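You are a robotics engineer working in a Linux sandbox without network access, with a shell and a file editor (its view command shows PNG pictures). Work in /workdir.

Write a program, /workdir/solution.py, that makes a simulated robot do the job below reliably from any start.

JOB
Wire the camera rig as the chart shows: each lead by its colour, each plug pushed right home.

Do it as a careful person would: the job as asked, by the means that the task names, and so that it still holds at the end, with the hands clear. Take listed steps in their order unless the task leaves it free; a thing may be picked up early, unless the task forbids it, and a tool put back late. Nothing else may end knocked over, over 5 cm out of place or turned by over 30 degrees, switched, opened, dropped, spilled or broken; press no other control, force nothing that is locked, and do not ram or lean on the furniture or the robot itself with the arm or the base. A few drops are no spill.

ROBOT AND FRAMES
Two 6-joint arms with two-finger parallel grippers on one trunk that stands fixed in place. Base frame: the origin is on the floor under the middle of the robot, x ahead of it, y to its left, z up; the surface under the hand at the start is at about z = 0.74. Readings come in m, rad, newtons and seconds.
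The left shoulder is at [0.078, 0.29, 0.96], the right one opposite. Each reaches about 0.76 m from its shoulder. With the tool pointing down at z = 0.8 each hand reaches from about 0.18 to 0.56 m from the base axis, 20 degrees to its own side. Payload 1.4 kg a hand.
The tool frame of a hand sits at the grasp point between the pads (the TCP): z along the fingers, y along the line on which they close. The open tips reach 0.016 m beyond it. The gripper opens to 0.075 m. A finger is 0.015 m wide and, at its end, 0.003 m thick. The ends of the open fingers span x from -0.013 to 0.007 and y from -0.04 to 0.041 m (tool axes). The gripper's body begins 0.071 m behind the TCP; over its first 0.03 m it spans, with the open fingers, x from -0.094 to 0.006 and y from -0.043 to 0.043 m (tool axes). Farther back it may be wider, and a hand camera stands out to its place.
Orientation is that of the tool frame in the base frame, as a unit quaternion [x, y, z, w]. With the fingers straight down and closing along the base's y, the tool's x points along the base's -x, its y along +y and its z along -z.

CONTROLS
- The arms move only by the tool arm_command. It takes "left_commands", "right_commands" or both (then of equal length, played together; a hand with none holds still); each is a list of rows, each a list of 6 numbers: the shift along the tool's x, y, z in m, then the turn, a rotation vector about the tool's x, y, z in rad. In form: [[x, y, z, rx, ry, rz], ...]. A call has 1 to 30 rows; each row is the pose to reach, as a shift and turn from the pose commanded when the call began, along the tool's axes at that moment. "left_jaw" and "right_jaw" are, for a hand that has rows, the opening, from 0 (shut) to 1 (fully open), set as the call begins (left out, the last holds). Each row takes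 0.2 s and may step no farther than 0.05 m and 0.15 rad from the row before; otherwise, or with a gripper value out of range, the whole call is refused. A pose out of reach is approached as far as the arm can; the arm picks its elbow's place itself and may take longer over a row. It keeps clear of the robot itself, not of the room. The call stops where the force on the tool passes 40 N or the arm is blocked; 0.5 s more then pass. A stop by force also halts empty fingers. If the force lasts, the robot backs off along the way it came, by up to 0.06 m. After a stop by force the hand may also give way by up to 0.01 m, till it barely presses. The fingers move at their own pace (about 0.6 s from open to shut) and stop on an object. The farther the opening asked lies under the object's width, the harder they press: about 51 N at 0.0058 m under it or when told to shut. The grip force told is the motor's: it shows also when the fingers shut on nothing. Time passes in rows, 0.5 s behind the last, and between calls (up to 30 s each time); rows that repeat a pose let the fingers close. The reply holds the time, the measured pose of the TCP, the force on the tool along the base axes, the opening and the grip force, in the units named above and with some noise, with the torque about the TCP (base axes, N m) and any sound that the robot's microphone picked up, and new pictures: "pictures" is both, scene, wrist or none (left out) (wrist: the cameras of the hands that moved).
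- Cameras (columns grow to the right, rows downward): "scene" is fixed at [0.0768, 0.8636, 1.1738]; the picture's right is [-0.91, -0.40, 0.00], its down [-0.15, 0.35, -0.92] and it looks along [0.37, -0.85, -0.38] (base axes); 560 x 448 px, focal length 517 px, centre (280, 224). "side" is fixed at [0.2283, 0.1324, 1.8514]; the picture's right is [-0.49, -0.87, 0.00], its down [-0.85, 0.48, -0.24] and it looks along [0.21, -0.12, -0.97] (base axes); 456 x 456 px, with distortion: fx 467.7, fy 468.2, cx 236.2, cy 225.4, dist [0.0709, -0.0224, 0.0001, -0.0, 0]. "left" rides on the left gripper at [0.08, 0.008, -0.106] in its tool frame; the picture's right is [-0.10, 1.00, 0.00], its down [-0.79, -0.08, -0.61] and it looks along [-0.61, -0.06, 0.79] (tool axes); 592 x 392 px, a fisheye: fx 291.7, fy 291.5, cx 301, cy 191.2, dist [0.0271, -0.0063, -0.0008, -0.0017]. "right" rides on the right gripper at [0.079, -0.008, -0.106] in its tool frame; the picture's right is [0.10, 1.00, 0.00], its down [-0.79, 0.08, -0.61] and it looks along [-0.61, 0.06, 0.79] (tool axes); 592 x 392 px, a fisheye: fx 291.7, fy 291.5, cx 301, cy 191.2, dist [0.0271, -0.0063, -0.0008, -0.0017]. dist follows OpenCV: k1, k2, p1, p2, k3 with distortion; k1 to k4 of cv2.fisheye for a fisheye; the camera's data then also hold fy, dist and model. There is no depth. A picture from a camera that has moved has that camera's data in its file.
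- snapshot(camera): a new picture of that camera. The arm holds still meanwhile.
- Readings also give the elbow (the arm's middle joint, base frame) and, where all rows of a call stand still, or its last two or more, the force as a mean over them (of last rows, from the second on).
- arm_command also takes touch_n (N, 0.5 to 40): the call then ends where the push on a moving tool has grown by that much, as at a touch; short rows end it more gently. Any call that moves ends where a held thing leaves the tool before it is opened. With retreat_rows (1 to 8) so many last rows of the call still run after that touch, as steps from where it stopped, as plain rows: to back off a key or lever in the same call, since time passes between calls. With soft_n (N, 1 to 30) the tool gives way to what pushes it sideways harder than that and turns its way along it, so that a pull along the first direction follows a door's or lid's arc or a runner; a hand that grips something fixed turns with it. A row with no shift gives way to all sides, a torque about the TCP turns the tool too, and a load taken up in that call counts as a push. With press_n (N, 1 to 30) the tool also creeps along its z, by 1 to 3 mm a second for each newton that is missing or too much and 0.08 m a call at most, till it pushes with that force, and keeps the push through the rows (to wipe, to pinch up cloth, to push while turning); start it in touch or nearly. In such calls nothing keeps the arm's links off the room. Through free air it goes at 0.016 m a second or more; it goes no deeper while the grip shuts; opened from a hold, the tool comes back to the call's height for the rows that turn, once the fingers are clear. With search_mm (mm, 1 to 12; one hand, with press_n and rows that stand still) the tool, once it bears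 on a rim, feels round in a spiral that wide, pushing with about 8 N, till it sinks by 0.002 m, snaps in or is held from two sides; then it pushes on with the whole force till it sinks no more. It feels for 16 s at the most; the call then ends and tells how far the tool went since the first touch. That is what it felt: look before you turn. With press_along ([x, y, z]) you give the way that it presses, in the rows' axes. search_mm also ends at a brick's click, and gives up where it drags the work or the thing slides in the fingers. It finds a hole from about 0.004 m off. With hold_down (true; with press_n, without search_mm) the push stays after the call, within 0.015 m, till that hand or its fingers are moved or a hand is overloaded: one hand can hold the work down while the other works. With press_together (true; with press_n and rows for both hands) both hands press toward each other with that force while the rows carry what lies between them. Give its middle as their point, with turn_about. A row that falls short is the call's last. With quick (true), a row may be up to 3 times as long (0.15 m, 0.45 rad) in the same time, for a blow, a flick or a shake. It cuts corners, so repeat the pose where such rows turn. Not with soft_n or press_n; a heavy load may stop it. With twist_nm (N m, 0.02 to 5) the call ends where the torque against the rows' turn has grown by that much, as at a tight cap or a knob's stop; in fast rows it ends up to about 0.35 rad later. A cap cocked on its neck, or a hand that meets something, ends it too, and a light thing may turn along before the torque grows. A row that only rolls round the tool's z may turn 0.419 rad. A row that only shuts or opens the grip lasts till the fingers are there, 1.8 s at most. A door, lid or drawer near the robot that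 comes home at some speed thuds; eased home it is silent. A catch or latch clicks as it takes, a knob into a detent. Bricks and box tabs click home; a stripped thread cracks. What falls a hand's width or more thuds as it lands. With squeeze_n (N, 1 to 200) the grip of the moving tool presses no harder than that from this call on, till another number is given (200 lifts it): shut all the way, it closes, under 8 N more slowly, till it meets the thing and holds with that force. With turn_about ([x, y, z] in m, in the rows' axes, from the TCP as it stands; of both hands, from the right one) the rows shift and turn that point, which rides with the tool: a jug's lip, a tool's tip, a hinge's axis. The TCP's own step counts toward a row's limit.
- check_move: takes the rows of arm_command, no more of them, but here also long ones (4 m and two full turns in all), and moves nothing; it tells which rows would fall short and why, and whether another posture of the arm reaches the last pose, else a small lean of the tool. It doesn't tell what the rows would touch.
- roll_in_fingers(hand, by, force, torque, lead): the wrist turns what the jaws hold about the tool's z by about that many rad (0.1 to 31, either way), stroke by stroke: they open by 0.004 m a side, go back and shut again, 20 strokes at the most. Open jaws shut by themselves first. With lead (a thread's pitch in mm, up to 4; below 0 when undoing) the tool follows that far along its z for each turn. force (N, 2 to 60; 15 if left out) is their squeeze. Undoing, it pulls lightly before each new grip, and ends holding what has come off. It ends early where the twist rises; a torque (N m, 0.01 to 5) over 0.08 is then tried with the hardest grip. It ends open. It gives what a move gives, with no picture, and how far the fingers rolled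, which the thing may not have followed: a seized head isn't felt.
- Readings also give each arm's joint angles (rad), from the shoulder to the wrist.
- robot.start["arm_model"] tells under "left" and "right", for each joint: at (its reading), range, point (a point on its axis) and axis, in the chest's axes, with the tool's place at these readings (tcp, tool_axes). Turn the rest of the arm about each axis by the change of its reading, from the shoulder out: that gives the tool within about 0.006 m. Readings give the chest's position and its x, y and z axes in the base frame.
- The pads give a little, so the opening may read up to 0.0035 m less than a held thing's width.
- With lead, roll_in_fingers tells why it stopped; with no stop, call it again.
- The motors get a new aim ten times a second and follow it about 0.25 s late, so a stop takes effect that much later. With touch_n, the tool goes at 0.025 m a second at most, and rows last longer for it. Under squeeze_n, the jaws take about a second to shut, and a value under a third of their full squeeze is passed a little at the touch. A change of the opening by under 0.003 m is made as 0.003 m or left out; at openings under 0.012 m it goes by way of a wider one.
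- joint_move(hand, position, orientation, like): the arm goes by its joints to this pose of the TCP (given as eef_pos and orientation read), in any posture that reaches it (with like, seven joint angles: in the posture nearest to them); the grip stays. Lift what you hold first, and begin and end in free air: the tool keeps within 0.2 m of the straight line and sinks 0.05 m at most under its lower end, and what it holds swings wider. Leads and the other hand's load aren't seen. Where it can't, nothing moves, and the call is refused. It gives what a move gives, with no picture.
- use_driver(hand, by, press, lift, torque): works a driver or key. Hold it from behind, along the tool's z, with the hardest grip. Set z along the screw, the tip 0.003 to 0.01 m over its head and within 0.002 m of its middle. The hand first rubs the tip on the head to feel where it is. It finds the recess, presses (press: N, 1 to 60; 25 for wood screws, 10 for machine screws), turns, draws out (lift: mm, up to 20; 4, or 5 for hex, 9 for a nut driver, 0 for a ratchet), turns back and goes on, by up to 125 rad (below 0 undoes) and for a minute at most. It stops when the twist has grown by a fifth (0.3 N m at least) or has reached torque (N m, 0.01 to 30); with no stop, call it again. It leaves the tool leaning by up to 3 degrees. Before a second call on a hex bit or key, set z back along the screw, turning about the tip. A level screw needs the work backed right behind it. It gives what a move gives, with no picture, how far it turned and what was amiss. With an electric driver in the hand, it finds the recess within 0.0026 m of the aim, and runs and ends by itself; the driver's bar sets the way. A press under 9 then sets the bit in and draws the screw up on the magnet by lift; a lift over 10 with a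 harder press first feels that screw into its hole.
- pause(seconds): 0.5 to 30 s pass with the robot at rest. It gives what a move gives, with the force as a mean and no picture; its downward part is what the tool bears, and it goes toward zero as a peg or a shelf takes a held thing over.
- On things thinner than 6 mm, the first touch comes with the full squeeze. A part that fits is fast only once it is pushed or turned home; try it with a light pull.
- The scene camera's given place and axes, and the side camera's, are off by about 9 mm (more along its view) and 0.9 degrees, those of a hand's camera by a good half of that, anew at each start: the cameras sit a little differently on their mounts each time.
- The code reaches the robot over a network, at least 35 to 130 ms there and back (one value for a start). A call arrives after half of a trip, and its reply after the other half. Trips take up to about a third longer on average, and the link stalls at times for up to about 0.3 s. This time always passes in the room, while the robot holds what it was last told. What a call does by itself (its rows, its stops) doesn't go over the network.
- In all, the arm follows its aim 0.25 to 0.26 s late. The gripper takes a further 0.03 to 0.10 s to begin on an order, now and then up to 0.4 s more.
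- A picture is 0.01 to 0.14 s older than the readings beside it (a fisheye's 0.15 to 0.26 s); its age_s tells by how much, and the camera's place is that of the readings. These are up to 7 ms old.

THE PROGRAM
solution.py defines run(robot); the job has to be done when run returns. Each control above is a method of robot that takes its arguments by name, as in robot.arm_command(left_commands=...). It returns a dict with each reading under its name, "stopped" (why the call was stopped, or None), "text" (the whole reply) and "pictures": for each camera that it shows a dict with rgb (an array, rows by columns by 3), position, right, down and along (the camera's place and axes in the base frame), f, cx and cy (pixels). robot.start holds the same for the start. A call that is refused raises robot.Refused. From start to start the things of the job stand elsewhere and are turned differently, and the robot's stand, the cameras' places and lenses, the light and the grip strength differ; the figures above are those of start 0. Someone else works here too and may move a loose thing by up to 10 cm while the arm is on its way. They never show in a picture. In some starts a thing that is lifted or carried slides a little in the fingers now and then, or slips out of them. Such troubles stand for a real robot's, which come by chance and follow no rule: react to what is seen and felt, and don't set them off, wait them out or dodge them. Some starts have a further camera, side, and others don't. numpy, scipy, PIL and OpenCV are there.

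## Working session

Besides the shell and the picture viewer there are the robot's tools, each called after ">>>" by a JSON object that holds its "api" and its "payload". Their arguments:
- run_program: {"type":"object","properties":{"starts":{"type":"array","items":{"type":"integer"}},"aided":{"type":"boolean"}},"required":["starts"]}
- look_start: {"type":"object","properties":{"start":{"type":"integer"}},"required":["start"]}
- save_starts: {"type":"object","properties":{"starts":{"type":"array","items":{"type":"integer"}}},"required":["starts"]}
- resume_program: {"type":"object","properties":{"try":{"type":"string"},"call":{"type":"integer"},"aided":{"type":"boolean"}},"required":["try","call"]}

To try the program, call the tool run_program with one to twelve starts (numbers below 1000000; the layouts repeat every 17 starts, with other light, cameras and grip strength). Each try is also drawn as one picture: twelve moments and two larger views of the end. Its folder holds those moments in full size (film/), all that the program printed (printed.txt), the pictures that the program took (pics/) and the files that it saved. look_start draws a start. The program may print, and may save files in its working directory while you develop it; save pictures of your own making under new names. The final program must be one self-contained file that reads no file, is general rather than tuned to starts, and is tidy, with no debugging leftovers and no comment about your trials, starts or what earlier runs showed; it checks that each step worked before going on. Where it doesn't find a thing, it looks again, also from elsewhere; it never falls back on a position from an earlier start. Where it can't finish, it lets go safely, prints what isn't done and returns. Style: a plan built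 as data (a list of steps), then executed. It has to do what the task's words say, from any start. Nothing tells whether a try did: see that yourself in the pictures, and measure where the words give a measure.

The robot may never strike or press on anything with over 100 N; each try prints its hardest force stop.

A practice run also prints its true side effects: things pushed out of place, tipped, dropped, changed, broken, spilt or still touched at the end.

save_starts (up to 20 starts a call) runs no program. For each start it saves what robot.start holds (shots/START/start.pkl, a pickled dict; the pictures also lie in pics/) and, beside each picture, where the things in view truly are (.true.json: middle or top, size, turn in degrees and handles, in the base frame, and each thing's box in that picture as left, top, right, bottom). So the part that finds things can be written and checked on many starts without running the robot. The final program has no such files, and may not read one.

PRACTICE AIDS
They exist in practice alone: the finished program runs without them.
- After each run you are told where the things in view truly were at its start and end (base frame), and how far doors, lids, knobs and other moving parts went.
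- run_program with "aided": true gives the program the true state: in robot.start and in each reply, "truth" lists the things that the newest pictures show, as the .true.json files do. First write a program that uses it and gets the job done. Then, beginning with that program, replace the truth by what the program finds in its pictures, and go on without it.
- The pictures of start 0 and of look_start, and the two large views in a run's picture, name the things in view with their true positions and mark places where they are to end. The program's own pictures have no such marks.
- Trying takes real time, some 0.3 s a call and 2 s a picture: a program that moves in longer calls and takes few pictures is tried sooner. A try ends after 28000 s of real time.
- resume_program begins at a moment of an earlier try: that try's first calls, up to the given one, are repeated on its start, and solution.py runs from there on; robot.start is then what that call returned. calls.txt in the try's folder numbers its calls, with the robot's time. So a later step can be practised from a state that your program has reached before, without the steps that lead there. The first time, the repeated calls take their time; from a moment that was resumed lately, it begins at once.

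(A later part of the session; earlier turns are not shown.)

```bash
cd /workdir && sed -n 1,480p lib.py
```

```text
"""Wires the camera rig: seven leads, fourteen plugs.

Everything is worked out in the rig's frame: the origin lies in the middle of the
devices' fronts at socket height, x points into the fronts, y to the left, z up.
"""
import contextlib
import copy
import itertools
import re
from collections import Counter

import cv2
import numpy as np
from scipy.ndimage import gaussian_filter1d
from scipy.spatial.transform import Rotation

MM = 0.001
DEG = np.pi / 180

# ------------------------------------------------------------------ geometry


def rotation(vector):
    return cv2.Rodrigues(np.asarray(vector, float))[0]


def skew(v):
    return np.array([[0, -v[2], v[1]], [v[2], 0, -v[0]], [-v[1], v[0], 0]])


class Pose:
    """A rigid frame: origin p and axes R (as columns)."""

    def __init__(self, p=(0, 0, 0), R=np.eye(3)):
        self.p, self.R = np.array(p, float), R

    def __matmul__(self, other):
        if isinstance(other, Pose):
            return Pose(self.p + self.R @ other.p, self.R @ other.R)
        return np.asarray(other) @ self.R.T + self.p

    def inv(self):
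        return Pose(-self.R.T @ self.p, self.R.T)

    def nudged(self, step):
        """Shifted by step[:3] and turned about its own origin by step[3:]."""
        return Pose(self.p + step[:3], rotation(step[3:]) @ self.R)

    def shifted(self, x=0.0, y=0.0, z=0.0):
        return Pose(self.p + (x, y, z), self.R)

    def minus(self, other):
        return np.r_[self.p - other.p, Rotation.from_matrix(self.R @ other.R.T).as_rotvec()]

    @property
    def yaw(self):
        return np.arctan2(-self.R[0, 1], self.R[1, 1])


def flat_pose(p, yaw=0.0):
    return Pose(p, rotation((0, 0, yaw)))


def tool_pose(p, yaw=0.0, tilt=0.0):
    """Fingers down and leaning forward by tilt, closing across the heading yaw."""
    return Pose(p, rotation((0, 0, yaw)) @ rotation((0, -tilt, 0)) @ np.diag([-1.0, 1.0, -1.0]))


class Lens:
    """The fisheye of a hand camera; points are in the camera's own axes."""

    def __init__(self, picture):
        self.f = np.array([picture["f"], picture.get("fy", picture["f"])])
        self.centre = np.array([picture["cx"], picture["cy"]])
        self.k = np.asarray(picture["dist"], float)

    def pixels(self, q):
        r = np.hypot(q[..., 0], q[..., 1]) + 1e-12
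        t = np.arctan2(r, q[..., 2])
        s, k = t * t, self.k
        bent = t * (1 + s * (k[0] + s * (k[1] + s * (k[2] + s * k[3]))))
        return q[..., :2] * (bent / r)[..., None] * self.f + self.centre

    def slopes(self, q):
        """How the pixels change with the points: n x 2 x 3."""
        here = self.pixels(q)
        return np.stack([(self.pixels(q + d) - here) / 1e-6 for d in np.eye(3) * 1e-6], -1)

    def motion_slopes(self, camera, points, pivot):
        """How the pixels of points change as they shift and turn about pivot: n x 2 x 6."""
        shift = self.slopes(camera.inv() @ points) @ camera.R.T
        return np.concatenate([shift, np.cross((points - pivot)[:, None], shift)], -1)


def sample(image, uv, mode=cv2.INTER_CUBIC):
    uv = np.asarray(uv, np.float32)
    if uv.ndim == 2:
        return cv2.remap(image, uv[:, None], None, mode)[:, 0]
    return cv2.remap(image, uv, None, mode)


def find_edges(image, uv, normals, reach):
    """Offset along each normal of the steepest fall of the image, and its strength.

    In an image of several channels any change counts as a fall.
    """
    t = np.arange(-reach - 2, reach + 2.01, 0.25)
    line = uv[:, None] + t[None, :, None] * normals[:, None]
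    side = 0.7 * normals[:, None, ::-1] * [1, -1]
    profile = sum(sample(image, line + k * side) for k in (-1, 0, 1)) / 3
    fall = -4 * gaussian_filter1d(profile, 2.0, axis=1, order=1)
    if fall.ndim == 3:
        fall = np.linalg.norm(fall, axis=2)
    i, rows = fall[:, 8:-8].argmax(1) + 8, np.arange(len(uv))
    a, b, c = fall[rows, i - 1], fall[rows, i], fall[rows, i + 1]
    offset = t[i] + 0.25 * np.clip(0.5 * (a - c) / np.minimum(a + c - 2 * b, -1e-6), -1, 1)
    return offset, np.where((i > 8) & (i < len(t) - 9), b, 0)


# ------------------------------------------------------------------- the rig

TABLE_Z = -41.8 * MM

# name: kind, y in mm, width of its lettering in mm
SOCKETS = {
    "NETWORK/LAN": ("lan", 386.5, 18.0),
    "RECORDER/LAN": ("lan", 296.5, 18.0),
    "RECORDER/CAM A": ("usb", 246.5, 28.45),
    "RECORDER/CAM B": ("usb", 196.5, 28.45),
    "CAMERA A/DATA": ("usb", 122.5, 23.5),
    "CAMERA A/SYNC": ("jack", 80.5, 24.2),
    "CAMERA B/DATA": ("usb", 17.5, 23.5),
    "CAMERA B/SYNC": ("jack", -24.5, 24.2),
    "TRIGGER/SYNC A": ("jack", -96.5, 32.8),
    "TRIGGER/SYNC B": ("jack", -141.5, 32.8),
    "TRIGGER/POWER": ("dc", -186.5, 32.7),
    "SUPPLY/TRIGGER": ("dc", -262.5, 34.7),
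    "SUPPLY/LAMP": ("dc", -310.5, 25.4),
    "LAMP/POWER": ("dc", -386.5, 32.7),
}
# name: y, z, width and height of its title in mm, light (1) or dark (-1) lettering
DEVICES = {
    "NETWORK": (386.5, 23.7, 53.2, 7.8, -1),
    "RECORDER": (246.5, 27.8, 81.5, 10.5, -1),
    "CAMERA A": (101.5, 27.9, 69.2, 9.7, 1),
    "CAMERA B": (-3.5, 27.9, 68.6, 9.7, 1),
    "TRIGGER": (-141.2, 27.8, 65.2, 10.5, -1),
    "SUPPLY": (-286.5, 27.8, 55.5, 10.5, -1),
    "LAMP": (-386.5, 27.9, 40.8, 10.7, -1),
}
HOLES = {"lan": (13.3, 9.5), "usb": (13.5, 6.0), "jack": (4.8,), "dc": (6.8,)}

# letter: advance, left and right bearing, in thousandths of the type size
GLYPHS = {
    "A": (722, 25, 25), "B": (722, 67, 44), "C": (722, 41, 24), "D": (722, 67, 42),
    "E": (667, 67, 38), "G": (778, 41, 57), "I": (278, 67, 67), "K": (722, 67, 10),
    "L": (611, 67, 30), "M": (833, 67, 67), "N": (722, 67, 67), "O": (778, 41, 41),
    "P": (667, 67, 33), "R": (722, 67, 20), "S": (667, 29, 36), "T": (611, 11, 11),
    "U": (722, 60, 62), "W": (944, 0, 0), "Y": (667, 17, 17), " ": (278, 0, 0),
}
KERNING = {" A": -37, "AT": -74, "TA": -74, "LY": -92}


def lettering(text):
    """The text in bold sans capitals, cropped to its ink."""
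    strip, x = np.zeros((69, 100 * len(text)), np.float32), 0
    for i, letter in enumerate(text):
        advance, left, right = GLYPHS[letter]
        if letter != " ":
            ink = np.zeros((160, 200), np.uint8)
            cv2.putText(ink, letter, (30, 120), cv2.FONT_HERSHEY_SIMPLEX, 3.0, 255, 14, cv2.LINE_AA)
            u, v, w, h = cv2.boundingRect(ink)
            a, b = round((x + left) / 10), round((x + advance - right) / 10)
            glyph = cv2.resize(ink[v:v + h, u:u + w], (b - a, 69), interpolation=cv2.INTER_AREA)
            strip[:, a:b] = np.maximum(strip[:, a:b], glyph / 255)
        x += advance + KERNING.get(text[i:i + 2], 0)
    inked = np.flatnonzero(strip.any(0))
    return strip[:, inked[0]:inked[-1] + 1]


def summit(scores):
    """Column, row and height of the best score, or None if it lies on the border."""
    _, top, _, (x, y) = cv2.minMaxLoc(scores)
    if not (0 < x < scores.shape[1] - 1 and 0 < y < scores.shape[0] - 1):
        return None
    n = scores[y - 1:y + 2, x - 1:x + 2].astype(float)
    mixed = (n[2, 2] + n[0, 0] - n[0, 2] - n[2, 0]) / 4
    curve = np.array([[n[1, 2] + n[1, 0] - 2 * top, mixed], [mixed, n[2, 1] + n[0, 1] - 2 * top]])
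    if np.linalg.det(curve) <= 0:
        return None
    slope = np.array([n[1, 2] - n[1, 0], n[2, 1] - n[0, 1]]) / 2
    dx, dy = np.clip(-np.linalg.solve(curve, slope), -1, 1)
    return x + dx, y + dy, top


class Front:
    """A drawing of the rig's front, cut into patches that can be found in pictures."""

    CELL, LEFT, TOP = 0.5, 450.0, 54.0
    SHAPE = (200, 1800)

    def __init__(self):
        self.patches = []
        fine = np.zeros((4 * self.SHAPE[0], 4 * self.SHAPE[1]), np.float32)
        for name, (y, z, width, height, shade) in DEVICES.items():
            self._write(fine, name, y, z, width, height, shade, -0.5)
        for name, (kind, y, width) in SOCKETS.items():
            device, label = name.split("/")
            height = 5.5 if label == "TRIGGER" else 6.7
            self._write(fine, label, y + 0.1, 13.0, width, height, DEVICES[device][4], 0.0)
            self._punch(fine, y, HOLES[kind])
        self.drawing = cv2.resize(fine, self.SHAPE[::-1], interpolation=cv2.INTER_AREA)
        self.points = np.array([patch[:3] for patch in self.patches]) * MM

    def _fine_place(self, y, z):
        return (self.LEFT - y) * 4 / self.CELL + 1.5, (self.TOP - z) * 4 / self.CELL + 1.5

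    def _write(self, fine, text, y, z, width, height, shade, x):
        ink = lettering(text)
        (u, v), (rows, columns) = self._fine_place(y, z), ink.shape
        su, sv = width * 4 / self.CELL / columns, height * 4 / self.CELL / rows
        warp = np.array([[su, 0, u - su * (columns - 1) / 2], [0, sv, v - sv * (rows - 1) / 2]])
        fine += shade * cv2.warpAffine(ink, warp, fine.shape[::-1])
        n = max(1, round(width / 13))
        for j in range(n):
            self.patches.append((x, y + width * (0.5 - (j + 0.5) / n), z, width / n / 2 + 1.5, height / 2 + 2))

    def _punch(self, fine, y, size):
        u, v = self._fine_place(y, 0.0)
        u0, v0 = int(u) - 80, int(v) - 60
        du, dv = np.meshgrid(np.arange(160) + u0 - u, np.arange(120) + v0 - v)
        half = np.array(size) * 2 / self.CELL + 0.5
        if len(size) == 1:
            hole = np.clip(half[0] - np.hypot(du, dv), 0, 1)
        else:
            hole = np.clip(half[0] - abs(du), 0, 1) * np.clip(half[1] - abs(dv), 0, 1)
        fine[v0:v0 + 120, u0:u0 + 160] -= hole
        self.patches.append((0.0, y, 0.0, size[0] / 2 + 3.5, size[-1] / 2 + 3.5))

    def match(self, view, camera, reach):
        """Rig points, the pixels where they are seen and weights, searched within reach mm."""
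        rows, columns = self.SHAPE
        y, z = np.meshgrid(self.LEFT - (4 * np.arange(columns // 4) + 1.5) * self.CELL,
                           self.TOP - (4 * np.arange(rows // 4) + 1.5) * self.CELL)
        uv = view.project(np.stack([0 * y, y, z], -1) * MM, camera).astype(np.float32)
        uv = cv2.resize(uv, (columns, rows))
        flat, free = sample(view.gray, uv), sample(view.open, uv, cv2.INTER_NEAREST)
        found, r = [], int(reach / self.CELL)
        for i, (_, y, z, half_w, half_h) in enumerate(self.patches):
            u, v = round((self.LEFT - y) / self.CELL), round((self.TOP - z) / self.CELL)
            a, b = int(half_w / self.CELL), int(half_h / self.CELL)
            su, sv = np.linalg.norm(uv[v, u + 1] - uv[v, u]), np.linalg.norm(uv[v + 1, u] - uv[v, u])
            if min(su, sv) < 0.55 * self.CELL or free[v - b:v + b + 1, u - a:u + a + 1].mean() < 0.97:
                continue
            pattern = self.drawing[v - b - 8:v + b + 9, u - a - 8:u + a + 9]
            pattern = cv2.GaussianBlur(pattern, (0, 0), 0.8 / su, sigmaY=0.8 / sv)[8:-8, 8:-8]
            window = flat[v - b - r:v + b + r + 1, u - a - r:u + a + r + 1]
            peak = summit(cv2.matchTemplate(window, pattern, cv2.TM_CCOEFF_NORMED))
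            if peak and peak[2] > 0.6:
                found.append((i, y - (peak[0] - r) * self.CELL, z - (peak[1] - r) * self.CELL, peak[2]))
        found = np.array(found).reshape(-1, 4)
        seen = view.project(np.c_[0 * found[:, 0], found[:, 1:3]] * MM, camera)
        return self.points[found[:, 0].astype(int)], seen, ((found[:, 3] - 0.5) / 0.4) ** 2

    def track(self, view, expected, spread, reaches=(8, 3, 2), start=None):
        """The camera's pose, its covariance and the number of patches that agree."""
        camera, prior, noise = start or expected, np.linalg.inv(spread), 0.3
        covariance, agreeing = spread, 0
        for reach in reaches:
            points, seen, weights = self.match(view, camera, reach)
            if len(points) < 4:
                return expected, spread, 0
            for turn in range(12):
                miss = view.project(points, camera) - seen
                slopes = -view.lens.motion_slopes(camera, points, camera.p)
                tolerance = 2 * max(noise, reach * 0.6 ** turn)
                w = weights / (1 + (miss ** 2).sum(1) / tolerance ** 2) ** 2 / noise ** 2
                covariance = np.linalg.inv(np.einsum("n,nik,nil->kl", w, slopes, slopes) + prior)
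                pull = np.einsum("n,nik,ni->k", w, slopes, miss) + prior @ camera.minus(expected)
                camera = camera.nudged(-covariance @ pull)
            agreeing = int((np.linalg.norm(view.project(points, camera) - seen, axis=1) < 0.6).sum())
        return camera, covariance, agreeing

    def guesses(self, view, camera):
        """Likely poses of the rig in the frame of camera, found by the devices' titles."""
        step, found = 3 * self.CELL, []
        drawing = cv2.GaussianBlur(self.drawing, (0, 0), 2.4)[::3, ::3]
        ys, zs = np.arange(0.7, -0.7, -step * MM), np.arange(0.88, 0.69, -step * MM)
        for x, yaw in itertools.product(np.arange(0.44, 0.70, 0.015), (0.0, -0.15, 0.15)):
            wall = flat_pose((x, camera.p[1], 0), yaw)
            grid = np.stack(np.broadcast_arrays(0.0, ys[None], zs[:, None]), -1)
            flat = sample(view.gray, view.project(wall @ grid, camera))
            for y, _, width, _, _ in DEVICES.values():
                u, a = round((self.LEFT - y) / step), int((width / 2 + 5) / step)
                scores = cv2.matchTemplate(flat, drawing[12:42, u - a:u + a + 1], cv2.TM_CCOEFF_NORMED)
                _, score, _, (column, row) = cv2.minMaxLoc(scores)
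                origin = (0, ys[column + a] - y * MM, zs[row] - (self.TOP - 12 * step) * MM)
                found.append((score, wall @ Pose(origin)))
        return [pose for _, pose in sorted(found, key=lambda item: -item[0])[:8]]


# --------------------------------------------------------------- the fingers

# Outline of a finger as the hand camera sees it: x, distance from the pad, z (tool axes).
FINGER = MM * np.array([[6.5, 21.5, -46.3], [6.3, 7.5, -12.3], [6.2, 2.6, 15.7], [5.5, 0.1, 15.0],
                        [-4.4, 0.0, 14.5], [-17.6, 0.1, 0.7], [-40.3, 1.6, -24.8]])
FINGER_ROOT = MM * np.array([[-90, 0, -70], [6, 10, -68]])
FINGER_KNUCKLE = MM * np.array([-56, 20, -46])
PALM = MM * np.array(list(itertools.product((-94, -45, 6), (-46, 0, 46), (-69, -110))), float)


def finger_points(points, width, side):
    return (points + [0, width / 2, 0]) * [1, side, 1]


def gripper_points(width):
    """A cloud of points that fills the fingers and the gripper's body."""
    finger = np.vstack([FINGER, FINGER_ROOT, FINGER_KNUCKLE, FINGER[-3:] + [0, 0.003, 0]])
    return np.array([a + (b - a) * share
                     for corners in (finger_points(finger, width, 1), finger_points(finger, width, -1), PALM)
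                     for a, b in itertools.combinations(corners, 2) for share in np.linspace(0, 1, 7)])


def finger_outline(width):
    """Points on both fingers' outlines and the outlines' directions there."""
    points, directions = [], []
    for side in (1, -1):
        corners = finger_points(FINGER, width, side)
        for a, b, n in zip(corners[:-1], corners[1:], (8, 8, 1, 3, 4, 8)):
            points += [a + (b - a) * (i + 1) / (n + 1) for i in range(n)]
            directions += [side * (b - a) / np.linalg.norm(b - a)] * n
    return np.array(points), np.array(directions)


def outline_pixels(lens, mount, width):
    """Points on the fingers' outlines, their pixels and the pixels' inward normals."""
    points, directions = finger_outline(width)
    uv = lens.pixels(mount.inv() @ points)
    along = lens.pixels(mount.inv() @ (points + 1e-4 * directions)) - uv
    return points, uv, along[:, ::-1] * [1, -1] / np.linalg.norm(along, axis=1)[:, None]


def guess_mounts(shots, nominal):
    """The shifts of the camera that best put the dark fingers inside their outlines."""
    across, along = np.arange(-16, 16.1, 1.6) * MM, np.arange(-36, 36.1, 3) * MM
    shifts = np.array(list(itertools.product(across, across, along))) @ nominal.R.T
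    scores = np.zeros(len(shifts))
    for picture, width in shots:
        lens, shade = Lens(picture), np.log(cv2.GaussianBlur(picture["rgb"][..., 2] + np.float32(5), (0, 0), 1.2))
        points, _, inward = outline_pixels(lens, nominal, width)
        uv = lens.pixels(nominal.inv() @ (points - shifts[:, None]))
        outside, inside = (sample(shade, uv + k * inward, cv2.INTER_LINEAR) for k in (-3.5, 3.5))
        scores += np.clip(outside - inside, -0.4, 0.4).sum(1)
    return [nominal.shifted(*shift) for shift in shifts[np.argsort(-scores)[:5]]]


def refine_mount(shots, mount, nominal):
    prior = np.diag(1 / np.repeat([8 * MM, 0.008], 3) ** 2)
    for reach in (6, 4, 3, 2, 2):
        normal, pull, agreeing = prior.copy(), prior @ mount.minus(nominal), []
        for picture, width in shots:
            lens = Lens(picture)
            points, uv, inward = outline_pixels(lens, mount, width)
            offset, strength = find_edges(picture["rgb"][..., 2].astype(np.float32), uv, inward, reach)
            slopes = -np.einsum("ni,nik->nk", inward, lens.motion_slopes(mount, points, mount.p))
            w = (strength > 3) / (1 + (offset / (0.02 * reach ** 2 + 0.1 * reach)) ** 2) / 0.2 ** 2
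            normal += slopes.T @ (w[:, None] * slopes)
            pull -= slopes.T @ (w * offset)
            agreeing.append((strength > 3) & (abs(offset) < 0.6))
        mount = mount.nudged(-np.linalg.solve(normal, pull))
    return mount, float(np.mean(agreeing))


def fit_mount(shots, nominal):
    """The camera's true pose in the tool frame and how well it fits the fingers in (picture, opening) pairs."""
    return max((refine_mount(shots, guess, nominal) for guess in guess_mounts(shots, nominal)), key=lambda fit: fit[1])


# ------------------------------------------------------------------ pictures

TABLE_RGB = np.array([63.0, 90.0, 110.0])
# colour of a lead: its RGB where the table reads TABLE_RGB, and a mix of RGB that brings it out
PAINTS = {
    "white": ((164, 162, 147), (1.0, 0.0, -0.57)),
    "red": ((138, 46, 37), (1.0, -1.0, 0.0)),
    "green": ((48, 102, 57), (-0.5, 1.0, -0.6)),
    "yellow": ((148, 122, 29), (0.5, 0.5, -0.8)),
    "purple": ((70, 47, 88), (0.6, -1.0, 0.45)),
    "black": ((40, 42, 41), (0.0, -0.3, -0.5)),
    "orange": ((170, 93, 38), (0.9, 0.0, -0.6)),
}
COLOURS = list(PAINTS)
BARE = len(COLOURS)


def softened(rgb):
    return cv2.GaussianBlur(rgb.astype(np.float32) + 1, (0, 0), 1.5)


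def tint(rgb):
    """Red and blue as against green."""
    return np.log(rgb[..., ::2] / rgb[..., 1:2])


def table_colour(rgb, table_tint):
    """The median colour of all that has the table's tint in a picture, or None."""
    soft = softened(rgb)[::3, ::3]
    table = (abs(tint(soft) - table_tint) < (0.17, 0.14)).all(2) & (soft[..., 1] > 35)
    return np.median(soft[table], 0) if table.sum() > 1500 else None


class View:
    """A hand camera's picture, balanced on the table's colour, with the gripper masked out."""

    def __init__(self, picture, mount, width, table):
        self.lens, self.camera, self.sighted = Lens(picture), None, False
        self.rgb = picture["rgb"].astype(np.float32) * np.float32(TABLE_RGB / table)
        self.glaring = (picture["rgb"][..., 0] > 248) & (picture["rgb"][..., 1] < 215)
        self.gray = cv2.cvtColor(self.rgb, cv2.COLOR_RGB2GRAY)
        rows, columns = self.gray.shape
        self.free = np.zeros((rows, columns), np.uint8)
        cv2.circle(self.free, tuple(int(c) for c in self.lens.centre), 320, 1, -1)
        self.free[[0, -1]] = self.free[:, [0, -1]] = 0
        palm = cv2.convexHull(self.project(PALM, mount).astype(np.float32))[:, 0]
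        finger = np.vstack([FINGER, FINGER_ROOT])
        for corners in [palm] + [self.project(finger_points(finger, width, side), mount) for side in (1, -1)]:
            cv2.fillPoly(self.free, [corners.round().astype(np.int32)], 0)
        self.free = cv2.erode(self.free, np.ones((5, 5), np.uint8))
        self.open, self._paint = self.free.copy(), None

    def cover(self, shape, pose):
        """Marks what a plug at pose hides."""
        for part in shape.parts:
            seen = self.camera.inv() @ (pose @ part)
            if seen[:, 2].min() > 0.02:
                hull = cv2.convexHull(self.lens.pixels(seen).round().astype(np.int32))
                cv2.fillConvexPoly(self.open, hull, 0)
                cv2.polylines(self.open, [hull], True, 0, 7)

    def project(self, points, camera=None):
        return self.lens.pixels((camera or self.camera).inv() @ points)

    def paints_at(self, points):
        """The index of the colour seen at each point, or -1 where the gripper hides it."""
        uv = self.project(points)
        return np.where(sample(self.free, uv, cv2.INTER_NEAREST), sample(self.paint, uv, cv2.INTER_NEAREST), np.int8(-1))

    @property
    def paint(self):
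        """For each pixel the index of the lead colour that it shows; BARE for the table."""
        if self._paint is None:
            soft = cv2.GaussianBlur(self.rgb, (0, 0), 0.7) + 1
            red, green, blue = soft.transpose(2, 0, 1)
            clipped_orange = self.glaring & (abs(blue / green - 0.49) < 0.16)
            soft[clipped_orange, 0] = np.maximum(red, 1.7 * green)[clipped_orange]
            samples = np.array([PAINTS[c][0] for c in COLOURS] + [TABLE_RGB], np.float32)
            samples /= np.linalg.norm(samples, axis=1)[:, None]
            paint = (soft @ samples.T).argmax(2).astype(np.uint8)
            white, black = COLOURS.index("white"), COLOURS.index("black")
            neutral = (paint == white) | (paint == black)
            paint[neutral] = np.where(green[neutral] > 75, white, black)
            # A thin black cord takes on the table's tint; only the shadows beside other leads are as dark.
            light, near = (soft / TABLE_RGB)[..., 1:].max(2), np.ones((15, 15), np.uint8)
            dark = light < 0.56 * np.minimum(cv2.morphologyEx(light, cv2.MORPH_CLOSE, near), 1)
            paint[dark & (cv2.dilate(np.uint8((paint != BARE) & (paint != black)), near) == 0)] = black
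            block = np.ones((3, 3), np.uint8)
            core = cv2.morphologyEx(np.uint8(paint == black), cv2.MORPH_OPEN, block[:2, :2])
            paint[(cv2.dilate(core, block) > 0) & (paint == BARE) & (green < 75)] = black
            self._paint = paint
        return self._paint


# ----------------------------------------------------------------- the plugs

# body length, width, height, rounding; boot length and end diameters; nose length, width, height (mm)
SHAPES = {
    "lan": (32, 17, 14, 2, 13, 8.5, 4.8, 11, 11.8, 8),
    "usb": (32, 17, 12, 2, 12, 8.3, 4.9, 8, 12, 4.5),
    "jack": (32, 13, 13, 0.8, 13, 8.6, 4.8, 12.5, 3.5, 3.5),
    "dc": (32, 13, 13, 0.8, 13, 8.6, 4.8, 8.5, 5.5, 5.5),
```

```bash
cd /workdir && sed -n 480,964p lib.py
```

```text
    "dc": (32, 13, 13, 0.8, 13, 8.6, 4.8, 8.5, 5.5, 5.5),
}


def ring(x, diameter, n=28):
    a = np.arange(n) * 2 * np.pi / n
    return np.c_[np.full(n, x), diameter / 2 * np.cos(a), diameter / 2 * np.sin(a)]


class Shape:
    """A kind of plug as three convex parts; its origin is the shoulder, x runs along the nose."""

    def __init__(self, kind, on_edge=False):
        length, width, height, r, boot, d0, d1, nose, nose_w, nose_h = np.array(SHAPES[kind]) * MM
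        if on_edge:
            width, height, nose_w, nose_h = height, width, nose_h, nose_w
        self.kind, self.round, self.on_edge = kind, kind in ("jack", "dc"), on_edge
        self.length, self.width, self.height, self.nose, self.boot = length, width, height, nose, boot
        signs = np.array(list(itertools.product((-1, 1), repeat=3)))
        if self.round:
            profile = ((0, 2), (0.3, 0.6), (1, 0))
            body = np.vstack([ring(x, width - cut * r) for inset, cut in profile
                              for x in (-inset * r, inset * r - length)])
            tip = np.vstack([ring(0, nose_w, 16), ring(nose, nose_w, 16)])
        else:
            bulges = np.array(list(itertools.product((0.0, 1.0), repeat=3))[1:])
            corner = np.array([length, width, height]) / 2 - r + r * bulges / np.linalg.norm(bulges, axis=1)[:, None]
            body = (signs[:, None] * corner).reshape(-1, 3) - [length / 2, 0, 0]
            tip = signs * np.array([nose, nose_w, nose_h]) / 2 + [nose / 2, 0, 0]
        self.parts = [body, np.vstack([ring(-length, d0), ring(-length - boot, d1)]), tip]
        # Only a LAN plug's nose has the colour of its body.
        self.painted = self.parts if kind == "lan" else self.parts[:2]

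    def behind(self, x):
        """The same plug, cut down to its boot and the part of its body that lies behind x."""
        cut = copy.copy(self)
        cut.painted = [self.parts[0][self.parts[0][:, 0] < x + 1.5 * MM], self.parts[1]]
        return cut

    def lying(self, x, y, yaw):
        return flat_pose((x, y, TABLE_Z + self.height / 2), yaw)

    def outline(self, view, pose, step=1.5):
        """Points and outward normals along the silhouette of the painted parts."""
        hulls = []
        for part in self.painted:
            uv = view.project(pose @ part)
            order = cv2.convexHull(uv.astype(np.float32), returnPoints=False)[:, 0]
            corners = uv[order]
            sides = np.roll(corners, -1, 0) - corners
            lengths = np.linalg.norm(sides, axis=1) + 1e-9
            normals = sides[:, ::-1] * [1, -1] / lengths[:, None]
            normals *= np.sign(((corners - corners.mean(0)) * normals).sum())
            hulls.append((part[order], corners, sides, lengths, normals))
        found = []
        for k, (points, corners, sides, lengths, normals) in enumerate(hulls):
            run = np.r_[0, np.cumsum(lengths)]
            at = np.arange(step / 2, run[-1], step)
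            i = np.searchsorted(run, at) - 1
            share = ((at - run[i]) / lengths[i])[:, None]
            uv, ahead = corners[i] + share * sides[i], np.roll(points, -1, 0)
            keep = np.ones(len(at), bool) if k != 1 else points[i, 0] != ahead[i, 0]
            for m, other in enumerate(hulls):
                if m != k:
                    keep &= ((uv[:, None] - other[1]) * other[4]).sum(2).max(1) > 1.0
            local = points[i] + share * (ahead[i] - points[i])
            found.append(np.c_[local, normals[i]][keep])
        found = np.vstack(found)
        return pose @ found[:, :3], found[:, 3:]

    def fit(self, view, mix, expected, spread, reaches=(6, 4, 3, 2, 1.5, 1.5), start=None):
        """The plug's pose and the share of its outline that agrees; mix is the mix of RGB that brings it out."""
        pose, prior, agreeing = start or expected, np.linalg.inv(spread), 0.0
        contrast = view.rgb @ np.float32(mix)
        for reach in reaches:
            points, normals = self.outline(view, pose)
            uv = view.project(points)
            use = (sample(view.free, uv, cv2.INTER_NEAREST) > 0) if len(uv) else np.zeros(0, bool)
            if use.sum() < 15:
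                return expected, 0.0
            points, normals, uv = points[use], normals[use], uv[use]
            offset, strength = find_edges(contrast, uv, normals, reach)
            slopes = np.einsum("ni,nik->nk", normals, view.lens.motion_slopes(view.camera, points, pose.p))
            step, trust = np.zeros(6), np.clip((strength - 2) / 6, 0, 1)
            for tolerance in (reach, reach / 2, max(0.4, reach / 4)):
                w = trust / (1 + ((offset - slopes @ step) / tolerance) ** 2) ** 2 / 0.6 ** 2
                step = np.linalg.solve(slopes.T @ (w[:, None] * slopes) + prior,
                                       slopes.T @ (w * offset) - prior @ pose.minus(expected))
            pose = pose.nudged(step)
            agreeing = float(((abs(offset - slopes @ step) < 0.8) & (strength > 2.5)).mean())
        return pose, agreeing

    def seek(self, view, mix, expected, spread):
        """Like fit; where the outline agrees poorly, it also begins from before and behind the expected place."""
        best = self.fit(view, mix, expected, spread)
        for shift in (-0.005, 0.005) if best[1] < 0.7 else ():
            pose, agreeing = self.fit(view, mix, expected, spread, start=expected @ Pose((shift, 0, 0)))
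            best = (pose, agreeing) if agreeing > best[1] + 0.1 else best
        return best


def cord_courses():
    """The courses that a seated plug and its cord can take from the socket down to the table, the straightest first."""
    run = np.arange(-42, 150, 4) * MM
    bends = sorted(itertools.product(np.arange(-15, 16, 3) * DEG, range(-12, 13)), key=lambda bend: np.hypot(30 * bend[0], bend[1]))
    headings = np.array([(run > 0) * (turn + curve * run) for turn, curve in bends])
    fall = run.clip(0) / 0.18
    z = -0.039 * (6 * fall ** 2 - 8 * fall ** 3 + 3 * fall ** 4)
    x, y = (3.9 * MM * np.cumsum(part, 1) for part in (-np.cos(headings), np.sin(headings)))
    return np.stack(np.broadcast_arrays(x, y, z), -1)


COURSES = cord_courses()
STEP = 6 * MM


def course_scores(span):
    """Small scores for the courses, the best for that of a cord whose other end is plugged in so far to the left."""
    return -abs(COURSES[..., 1] - 0.38 * span * np.linspace(-0.3, 1, COURSES.shape[1]).clip(0) ** 2).mean(1)


class Ground:
    """A view laid flat, a millimetre to the cell, at the height of the lying plugs' axes."""

    LEVEL = TABLE_Z + 6.5 * MM

    def __init__(self, view):
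        self.view, eye = view, view.camera.p
        self.xs, self.ys = np.arange(-450, 39) * MM, eye[1] + np.arange(-339, 339) * MM
        grid = np.stack(np.broadcast_arrays(self.xs[None], self.ys[:, None], self.LEVEL), -1)
        uv = cv2.resize(view.project(grid[1::3, 1::3]).astype(np.float32), None, fx=3, fy=3)
        self.paint = sample(view.paint, uv, cv2.INTER_NEAREST)
        self.seen = sample(view.open, uv, cv2.INTER_NEAREST) > 0
        self.seen &= np.linalg.norm(grid - eye, axis=2) < 2.1 * (eye[2] - self.LEVEL)
        self.before_rig = grid[..., 0] < -0.011

    def cells(self, points):
        return (np.asarray(points)[..., :2] - (self.xs[0], self.ys[0])) / MM

    def shows(self, shape, pose):
        """Whether the whole of a plug that lies at pose is in view."""
        xs = np.linspace(-shape.length - shape.boot - 0.004, 0.002, 8)
        points = pose @ np.array([(x, y, 0) for x in xs for y in (-0.009, 0.009)])
        return sample(self.seen.view(np.uint8), self.cells(points), cv2.INTER_NEAREST).mean() > 0.9

    def plugs(self, colour, shape):
        """Where plugs of a colour seem to lie: (score, pose) pairs."""
        free = self.seen & self.before_rig
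        own, table = free & (self.paint == COLOURS.index(colour)), free & (self.paint == BARE)
        inside = (own - 1.0 * table - 0.15 * (free & ~own & ~table)).astype(np.float32)
        outside = own.astype(np.float32)
        mass = cv2.GaussianBlur(outside, (0, 0), 5.0) - cv2.blur(outside, (45, 45))
        found = []
        for _ in range(6):
            _, peak, _, (i, j) = cv2.minMaxLoc(mass)
            if peak < 0.3:
                break
            windows = [cv2.getRectSubPix(layer, (121, 121), (i, j)) for layer in (inside, outside)]
            spot = np.array([self.xs[i], self.ys[j], self.LEVEL])
            matches = sorted((self._match(shape, spot, yaw, windows) for yaw in np.arange(-180, 180, 10) * DEG),
                             key=lambda item: -item[0])
            opposite = next(item for item in matches if item[1].R[:, 0] @ matches[0][1].R[:, 0] < -0.5)
            score, pose = max(matches[0], opposite,
                              key=lambda item: item[0] + 0.07 * len(self.trail(colour, shape, item[1], 4)))
            cv2.circle(mass, (i, j), 12, 0, -1)
            if score > 0.45:
                found.append((score, pose))
                ends = self.cells(pose @ np.array([[0, 0, 0], [-shape.length, 0, 0]])).round().astype(int)
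                cv2.line(mass, tuple(ends[0]), tuple(ends[1]), 0, 24)
        return found

    def trail(self, colour, shape, pose, most=22):
        """Poses along a plug's cord, from its boot on, each heading toward the plug."""
        point, heading, found = pose @ np.array([-shape.length - shape.boot, 0, 0]), pose.yaw, []
        point[2], turns = TABLE_Z + 3 * MM, np.arange(-30, 31, 3) * DEG
        for _ in range(most):
            ways = np.c_[np.cos(heading + turns), np.sin(heading + turns), 0 * turns]
            paints = self.view.paints_at(point - ways[:, None] * np.arange(3, 25, 1.0)[:, None] * MM)
            shares = np.where(paints == COLOURS.index(colour), 1, 0.35 * (paints != BARE)).mean(1)
            best = (gaussian_filter1d(shares, 2.0, mode="constant") - 0.1 * turns ** 2).argmax()
            if shares[best] < 0.5 or point[0] > -0.012:
                break
            point, heading = point - STEP * ways[best], heading + turns[best]
            found.append(flat_pose(point, heading))
        return found

    def _match(self, shape, spot, yaw, windows):
        """The best place near spot for a plug that points along yaw, and its score."""
        middle, eye = shape.lying(0, 0, yaw) @ Pose((shape.length / 2, 0, 0)), self.view.camera.p
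        masks = np.zeros((3, 101, 101), np.uint8)
        for mask, part in zip(masks, shape.painted):
            rays = middle.shifted(*spot[:2]) @ part - eye
            corners = ((eye + rays * ((self.LEVEL - eye[2]) / rays[:, 2:]) - spot)[:, :2] / MM + 50) * 16
            cv2.fillConvexPoly(mask, cv2.convexHull(corners.astype(np.int32)), 1, shift=4)
        plug = masks.max(0)
        rim = np.float32(cv2.dilate(plug, np.ones((9, 9), np.uint8)) - plug)
        core = np.float32(cv2.erode(masks[0], np.ones((2, 2), np.uint8)) + 2 * (masks[1] > masks[0]))
        scores = cv2.matchTemplate(windows[0], core, cv2.TM_CCORR) - cv2.matchTemplate(windows[1], rim, cv2.TM_CCORR)
        _, score, _, (u, v) = cv2.minMaxLoc(scores / core.sum())
        return score, middle.shifted(spot[0] + (u - 10) * MM, spot[1] + (v - 10) * MM)


# ------------------------------------------------------------------ the arms

JOINTS = [0, 1, 3, 4, 5, 6]
ELBOW = 2


class Chain:
    """An arm's kinematics in the base frame."""

    def __init__(self, start, side):
        model = start["arm_model"][side]
        chest = Pose(start["chest position"], np.array(start["chest axes"], float).T)
        self.rest = np.array(model["at"])[JOINTS]
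        self.limits = np.array(model["range"])[JOINTS]
        self.points = chest @ np.array(model["point"])[JOINTS]
        axes = np.array(model["axis"])[JOINTS] @ chest.R.T
        self.axes = axes / np.linalg.norm(axes, axis=1)[:, None]
        tool = chest @ Pose(model["tcp"], np.array(model["tool_axes"]).T)
        self.tool = Pose(tool.p, Rotation.from_matrix(tool.R).as_matrix())

    def forward(self, q):
        """The tool's pose and its Jacobian."""
        link, points, axes = Pose(), [], []
        for axis, point, angle in zip(self.axes, self.points, q - self.rest):
            points.append(link @ point)
            axes.append(link.R @ axis)
            turn = rotation(axis * angle)
            link = link @ Pose(point - turn @ point, turn)
        tool = link @ self.tool
        return tool, np.vstack([np.cross(axes, tool.p - np.array(points)).T, np.transpose(axes)])

    def inverse(self, pose, q):
        """Joint angles near q that come as close to pose as the arm can."""
        for _ in range(30):
            tool, slopes = self.forward(q)
            miss = pose.minus(tool)
            if abs(miss).max() < 1e-6:
                break
            step = np.linalg.solve(slopes.T @ slopes + 1e-5 * np.eye(6), slopes.T @ miss)
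            q = np.clip(q + step * min(1, 0.3 / abs(step).max()), *self.limits.T)
        return q


class Hand:
    """One arm with its camera.

    The joints' readings are off by a steady bias and by play that changes as they move;
    a Kalman filter estimates both, and the base's pose in the rig's frame, from pictures.
    """

    PLAY = np.array([2.0, 2.0, 2.0, 3.0, 2.5, 2.5]) * 1e-3
    BACKLASH = np.array([2.8, 1.1, 0.5, 0.5, 0.5, 0.5]) * 1e-3
    FRICTION = np.array([2.8, 13.0, 4.8, 5.0, 5.6, 3.5]) * 1e-3
    STIFFNESS = np.array([80.0, 80.0, 80.0, 10.0, 10.0, 10.0])

    def __init__(self, robot, side, front):
        self.robot, self.side, self.front = robot, side, front
        self.sign = 1 if side == "left" else -1
        self.chain = Chain(robot.start, side)
        self.q = self.motors = self.chain.rest
        self.state = np.zeros(12)
        self.spread = np.diag(np.r_[np.full(6, 0.035), self.PLAY, 0.03, 0.03, 0.02, 0.003, 0.003, 0.06] ** 2)
        self.base = Pose()
        self.sag, self.drag = np.zeros(6), self.FRICTION + self.BACKLASH
        self.lag_spread = np.array([np.diag([0.25 * drag, 0.3 * drag]) ** 2 for drag in self.drag])
        self.load, self.sounds, self.stopped, self.adrift = None, [], None, False
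        self.read(robot.start)
        self.aim, self.commanded = self.q, self.chain.forward(self.q)[0]
        picture = robot.start["pictures"][side]
        axes = Rotation.from_matrix(np.array([picture[k] for k in ("right", "down", "along")]).T)
        self.mount = self.commanded.inv() @ Pose(picture["position"], axes.as_matrix())
        self.table, self.table_tint = TABLE_RGB, tint(TABLE_RGB)

    def read(self, reply, aims=()):
        """Takes in the readings of a reply; aims tell the way that the motors went to get there."""
        self.reply = reply
        reading = Pose(reply[self.side + "_eef_pos"], Rotation.from_quat(reply[self.side + "_orientation"]).as_matrix())
        counts = np.array(reply[self.side + "_joint angles"])[JOINTS]
        tool, slopes = self.chain.forward(counts)
        weights = np.repeat([0.12 * MM, 0.0008], 3) ** -2
        normal = slopes.T @ (weights[:, None] * slopes) + np.eye(6) / 0.0006 ** 2
        motors = counts + np.linalg.solve(normal, slopes.T @ (weights * reading.minus(tool)))
        q, self.motors = self._follow(aims, motors), motors
        kept = np.r_[np.ones(6), np.exp(-abs(q - self.q) / 0.02 - 0.05), np.ones(6)]
        self.state = self.state * kept[:12]
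        self.spread = self.spread * np.outer(kept, kept)
        self.spread[6:12, 6:12] += np.diag(self.PLAY ** 2 * (1 - kept[6:12] ** 2))
        self.spread[:6, :6] += np.eye(6) * 1e-5 * np.linalg.norm(q - self.q)
        self.q = q
        self.width = reply[self.side + "_gripper_width"]
        self.force = self.base.R @ reply.get(self.side + "_mean force", reply[self.side + "_contact_force"])

    def _follow(self, aims, motors):
        """Where the links have come to, as they trail the motors by the gears' backlash."""
        path, friction, q = [self.motors], self.drag - self.BACKLASH, self.q
        for aim in aims:
            path.append(np.clip(path[-1], aim + self.sag - friction, aim + self.sag + friction))
        travel = np.cumsum(abs(np.diff(path, axis=0, prepend=path[:1])), 0)
        for place in (*(path + (motors - path[-1]) * travel / (travel[-1] + 1e-9)), motors):
            q = np.clip(q, place - self.BACKLASH, place + self.BACKLASH)
        return q

    @property
    def bias(self):
        return self.state[:6] + self.state[6:]

    @property
    def tool(self):
        """Where the fingers truly are, in the rig's frame."""
        return self.base @ self.chain.forward(self.q + self.bias)[0]

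    def joints_for(self, pose, near=None):
        """Joint readings at which the fingers are at pose."""
        return self.chain.inverse(self.base.inv() @ pose, (self.q if near is None else near) + self.bias) - self.bias

    def _camera_model(self):
        """The camera's expected pose, and how it changes with the filter's state."""
        tool, slopes = self.chain.forward(self.q + self.bias)
        camera = tool @ self.mount
        slopes[:3] -= skew(camera.p - tool.p) @ slopes[3:]
        slopes = np.vstack([self.base.R @ slopes[:3], self.base.R @ slopes[3:]])
        camera = self.base @ camera
        by_base = np.eye(6)
        by_base[:3, 3:] = -skew(camera.p - self.base.p)
        return camera, np.hstack([slopes, slopes, by_base])

    def sample_table(self, picture, points):
        """Learns what tint this camera gives the table, from points of the table top that are in the picture."""
        view = self.view(picture)
        uv = view.project(points)
        shown = uv[sample(view.free, uv, cv2.INTER_NEAREST) > 0]
        self.table_tint = np.median(tint(sample(softened(picture["rgb"]), shown, cv2.INTER_NEAREST)), 0)

    def view(self, picture):
        table = table_colour(picture["rgb"], self.table_tint)
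        self.table = self.table if table is None else table
        view = View(picture, self.mount, self.width, self.table)
        view.camera = self.tool @ self.mount
        return view

    def sight(self, view, least=6):
        """Corrects the filter by the rig's lettering in view; tells whether enough of it was found."""
        expected, slopes = self._camera_model()
        spread = slopes @ self.spread @ slopes.T
        camera, covariance, view.patches = self.front.track(view, expected, spread)
        view.sighted = view.patches >= least
        if view.sighted:
            gain = self.spread @ slopes.T @ np.linalg.inv(spread)
            for _ in range(3):
                step = gain @ camera.minus(self._camera_model()[0])
                self.state, self.base = self.state + step[:12], self.base.nudged(step[12:])
            self.spread = self.spread - gain @ (spread - covariance) @ gain.T
        view.camera = self.tool @ self.mount
        return view.sighted

    def find_rig(self, view):
        """Looks for the rig anywhere in view; tells whether it was found."""
        loose, best = np.diag(np.repeat([0.03, 0.05], 3) ** 2), (0, None)
        for rig in self.front.guesses(view, view.camera):
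            camera, _, patches = self.front.track(view, rig.inv() @ view.camera, loose, (8, 8, 4, 2))
            best = max(best, (patches, camera), key=lambda item: item[0])
        if best[0] < 16:
            return False
        self.base = Pose(best[1].p - view.camera.p)
        _, slopes = self._camera_model()
        gain = self.spread @ slopes.T @ np.linalg.inv(slopes @ self.spread @ slopes.T)
        for _ in range(5):
            step = gain @ best[1].minus(self._camera_model()[0])
            self.state, self.base = self.state + step[:12], self.base.nudged(step[12:])
        if not self.sight(view):
            self.state, self.base = np.zeros(12), Pose()
        return view.sighted

    def reaches(self, pose, margin=0.01):
        """Whether the arm reaches pose with some room to spare, clear of the trunk and the other arm."""
        wrist = self.base.inv() @ pose @ np.array([0.05, 0, -0.16])
        if wrist[0] < 0.215 or self.sign * wrist[1] < -0.13:
            return False
        outward = pose.p - self.base @ self.chain.points[1]
        far = pose.shifted(*(margin * outward / np.linalg.norm(outward)))
        q = self.joints_for(far, self.chain.rest)
        miss = far.minus(self.base @ self.chain.forward(q + self.bias)[0])
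        return abs(miss).max() < 1e-4 and abs(q[:, None] - self.chain.limits).min() > 0.06 and q[ELBOW] > 0.5

    def send(self, aims, jaw=None, look=False, free=0, **options):
        """Plays joint aims as rows, the first free of them in free air; gives the view at their end if look is set."""
        rows, last = [], self.commanded
        longest = np.array([0.048, 0.145]) * (3 if options.get("quick") else 1)
        for k, aim in enumerate(aims):
            span = self.chain.forward(aim)[0].minus(last)
            n = max(1, int(np.ceil((np.linalg.norm(span.reshape(2, 3), axis=1) / longest).max())))
            rows += [(last.nudged(span * (i + 1) / n), k) for i in range(n)]
            last = rows[-1][0]
        if jaw is not None:
            options[self.side + "_jaw"] = float(np.clip(jaw / 0.075, 0, 1))
        self.stopped = None
        while rows and not self.stopped:
            part, rows = rows[:30], rows[30:]
            options[self.side + "_commands"] = [(self.commanded.inv() @ pose).minus(Pose()).tolist() for pose, _ in part]
            reply = self.robot.arm_command(pictures="wrist" if look and not rows else "none", **options)
            self.aim, self.commanded, short = aims[part[-1][1]], part[-1][0], "out of reach" in reply["text"]
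            self.stopped = reply["stopped"] or short
            self.read(reply, [aims[k] for _, k in part if k < free and not self.stopped])
            self.sounds += re.findall(r"[a-z]+", str(reply.get("heard", "")))
        if self.stopped:
            self.aim, self.commanded, self.adrift = self.motors, self.chain.forward(self.motors)[0], True
            if short:
                self.resync()
        if look:
            pictures = (self.robot.snapshot(camera=self.side) if rows else reply)["pictures"]
            return self.view(pictures[self.side])

    def resync(self):
        """A stop leaves the commanded pose known only roughly; this sets it anew. The hand must be in free air."""
        if self.adrift:
            with contextlib.suppress(self.robot.Refused):
                self.read(self.robot.joint_move(
                    hand=self.side, position=self.commanded.p.tolist(), like=list(self.reply[self.side + "_joint angles"]),
                    orientation=Rotation.from_matrix(self.commanded.R).as_quat().tolist()))
                self.adrift = False

    def heard(self, *sounds):
        """Whether one of these sounds came since they were last asked for."""
        before, self.sounds = self.sounds, [sound for sound in self.sounds if sound not in sounds]
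        return before != self.sounds

    def lead_for(self, force, point):
        """How far the joints' aims must lead for the tool to press with force at point."""
        tool, slopes = self.chain.forward(self.q + self.bias)
        force, arm = self.base.R.T @ force, self.base.inv() @ point - tool.p
        return slopes.T @ np.r_[force, np.cross(arm, force)] / self.STIFFNESS

    def _lines(self, waypoints, slow=0):
        """Joint readings along straight lines through poses, leg by leg; the last legs, slow of them, go gently."""
        legs, last = [[self.q]], self.tool
        for i, pose in enumerate(waypoints):
            span, leg = pose.minus(last), legs[-1][-1:]
            stride = 0.005 if i >= len(waypoints) - slow else 0.035
            n = int(np.ceil(max(np.linalg.norm(span[:3]) / stride, np.linalg.norm(span[3:]) / 0.1, 1)))
            for k in range(1, n + 1):
                leg.append(self.joints_for(last.nudged(span * k / n), leg[-1]))
            legs.append(leg[1:])
            last = pose
        return legs

    def _led(self, path):
        """Aims that lead each joint by its friction along a path of readings."""
        return [q - self.sag + np.clip((q - before) / 5e-4, -1, 1) * self.drag for before, q in zip(path, path[1:])]

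    def _play(self, aims, press=None, hold=2, **options):
        """Plays aims in free air and stays at the last; press is a further lead on the joints there."""
        rows = aims + ([] if press is None else [aims[-1] + press / 2, aims[-1] + press])
        return self.send(rows + rows[-1:] * hold, free=len(aims), **options)

    def move(self, *waypoints, slow=0, press=None, **options):
        """Goes in straight lines through poses."""
        legs = self._lines(waypoints, slow)
        path = sum(legs, [])
        view = self._play(self._led(path), press, **options)
        if press is None and not self.adrift:
            moved = (abs(path[-1] - legs[-2][-1]) > 0.008) & (abs(path[-1] - path[-2]) > 5e-4)
            self._learn(self.aim - self.q, np.sign(path[-1] - path[-2]), moved)
        return view

    def land(self, *waypoints, press=None):
        """Takes a run at the last, short leg, so that the play of every joint is taken up the same way each time."""
        path = sum(self._lines(waypoints[:-2]), [])
        start, goal = (self.joints_for(pose, path[-1]) for pose in waypoints[-2:])
        way = np.where(goal > start, 1, -1)
        swing = start - way * np.maximum(abs(goal - start), 0.007)
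        aims = self._led(path) + [swing - self.sag - way * self.drag] * 2
        aims += [start + (goal - start) * share - self.sag + way * self.drag for share in (0, 0, 1 / 3, 2 / 3, 1)]
        return self._play(aims, press, look=True)

    def _learn(self, lag, way, moved):
        """Adapts the sag and friction of the joints that moved to how far they lag."""
        for j in np.flatnonzero(moved):
            slope, spread = np.array([-1.0, way[j]]), self.lag_spread[j] + np.diag([3e-4, 2e-4]) ** 2
            doubt = np.sqrt(slope @ spread @ slope + 0.003 ** 2)
            gain = spread @ slope / doubt ** 2
            step = gain * np.clip(lag[j] - slope @ (self.sag[j], self.drag[j]), -2 * doubt, 2 * doubt)
            self.sag[j], self.drag[j] = self.sag[j] + step[0], max(self.drag[j] + step[1], self.BACKLASH[j] + 0.001)
            self.lag_spread[j] = spread - np.outer(gain, slope @ spread)
```

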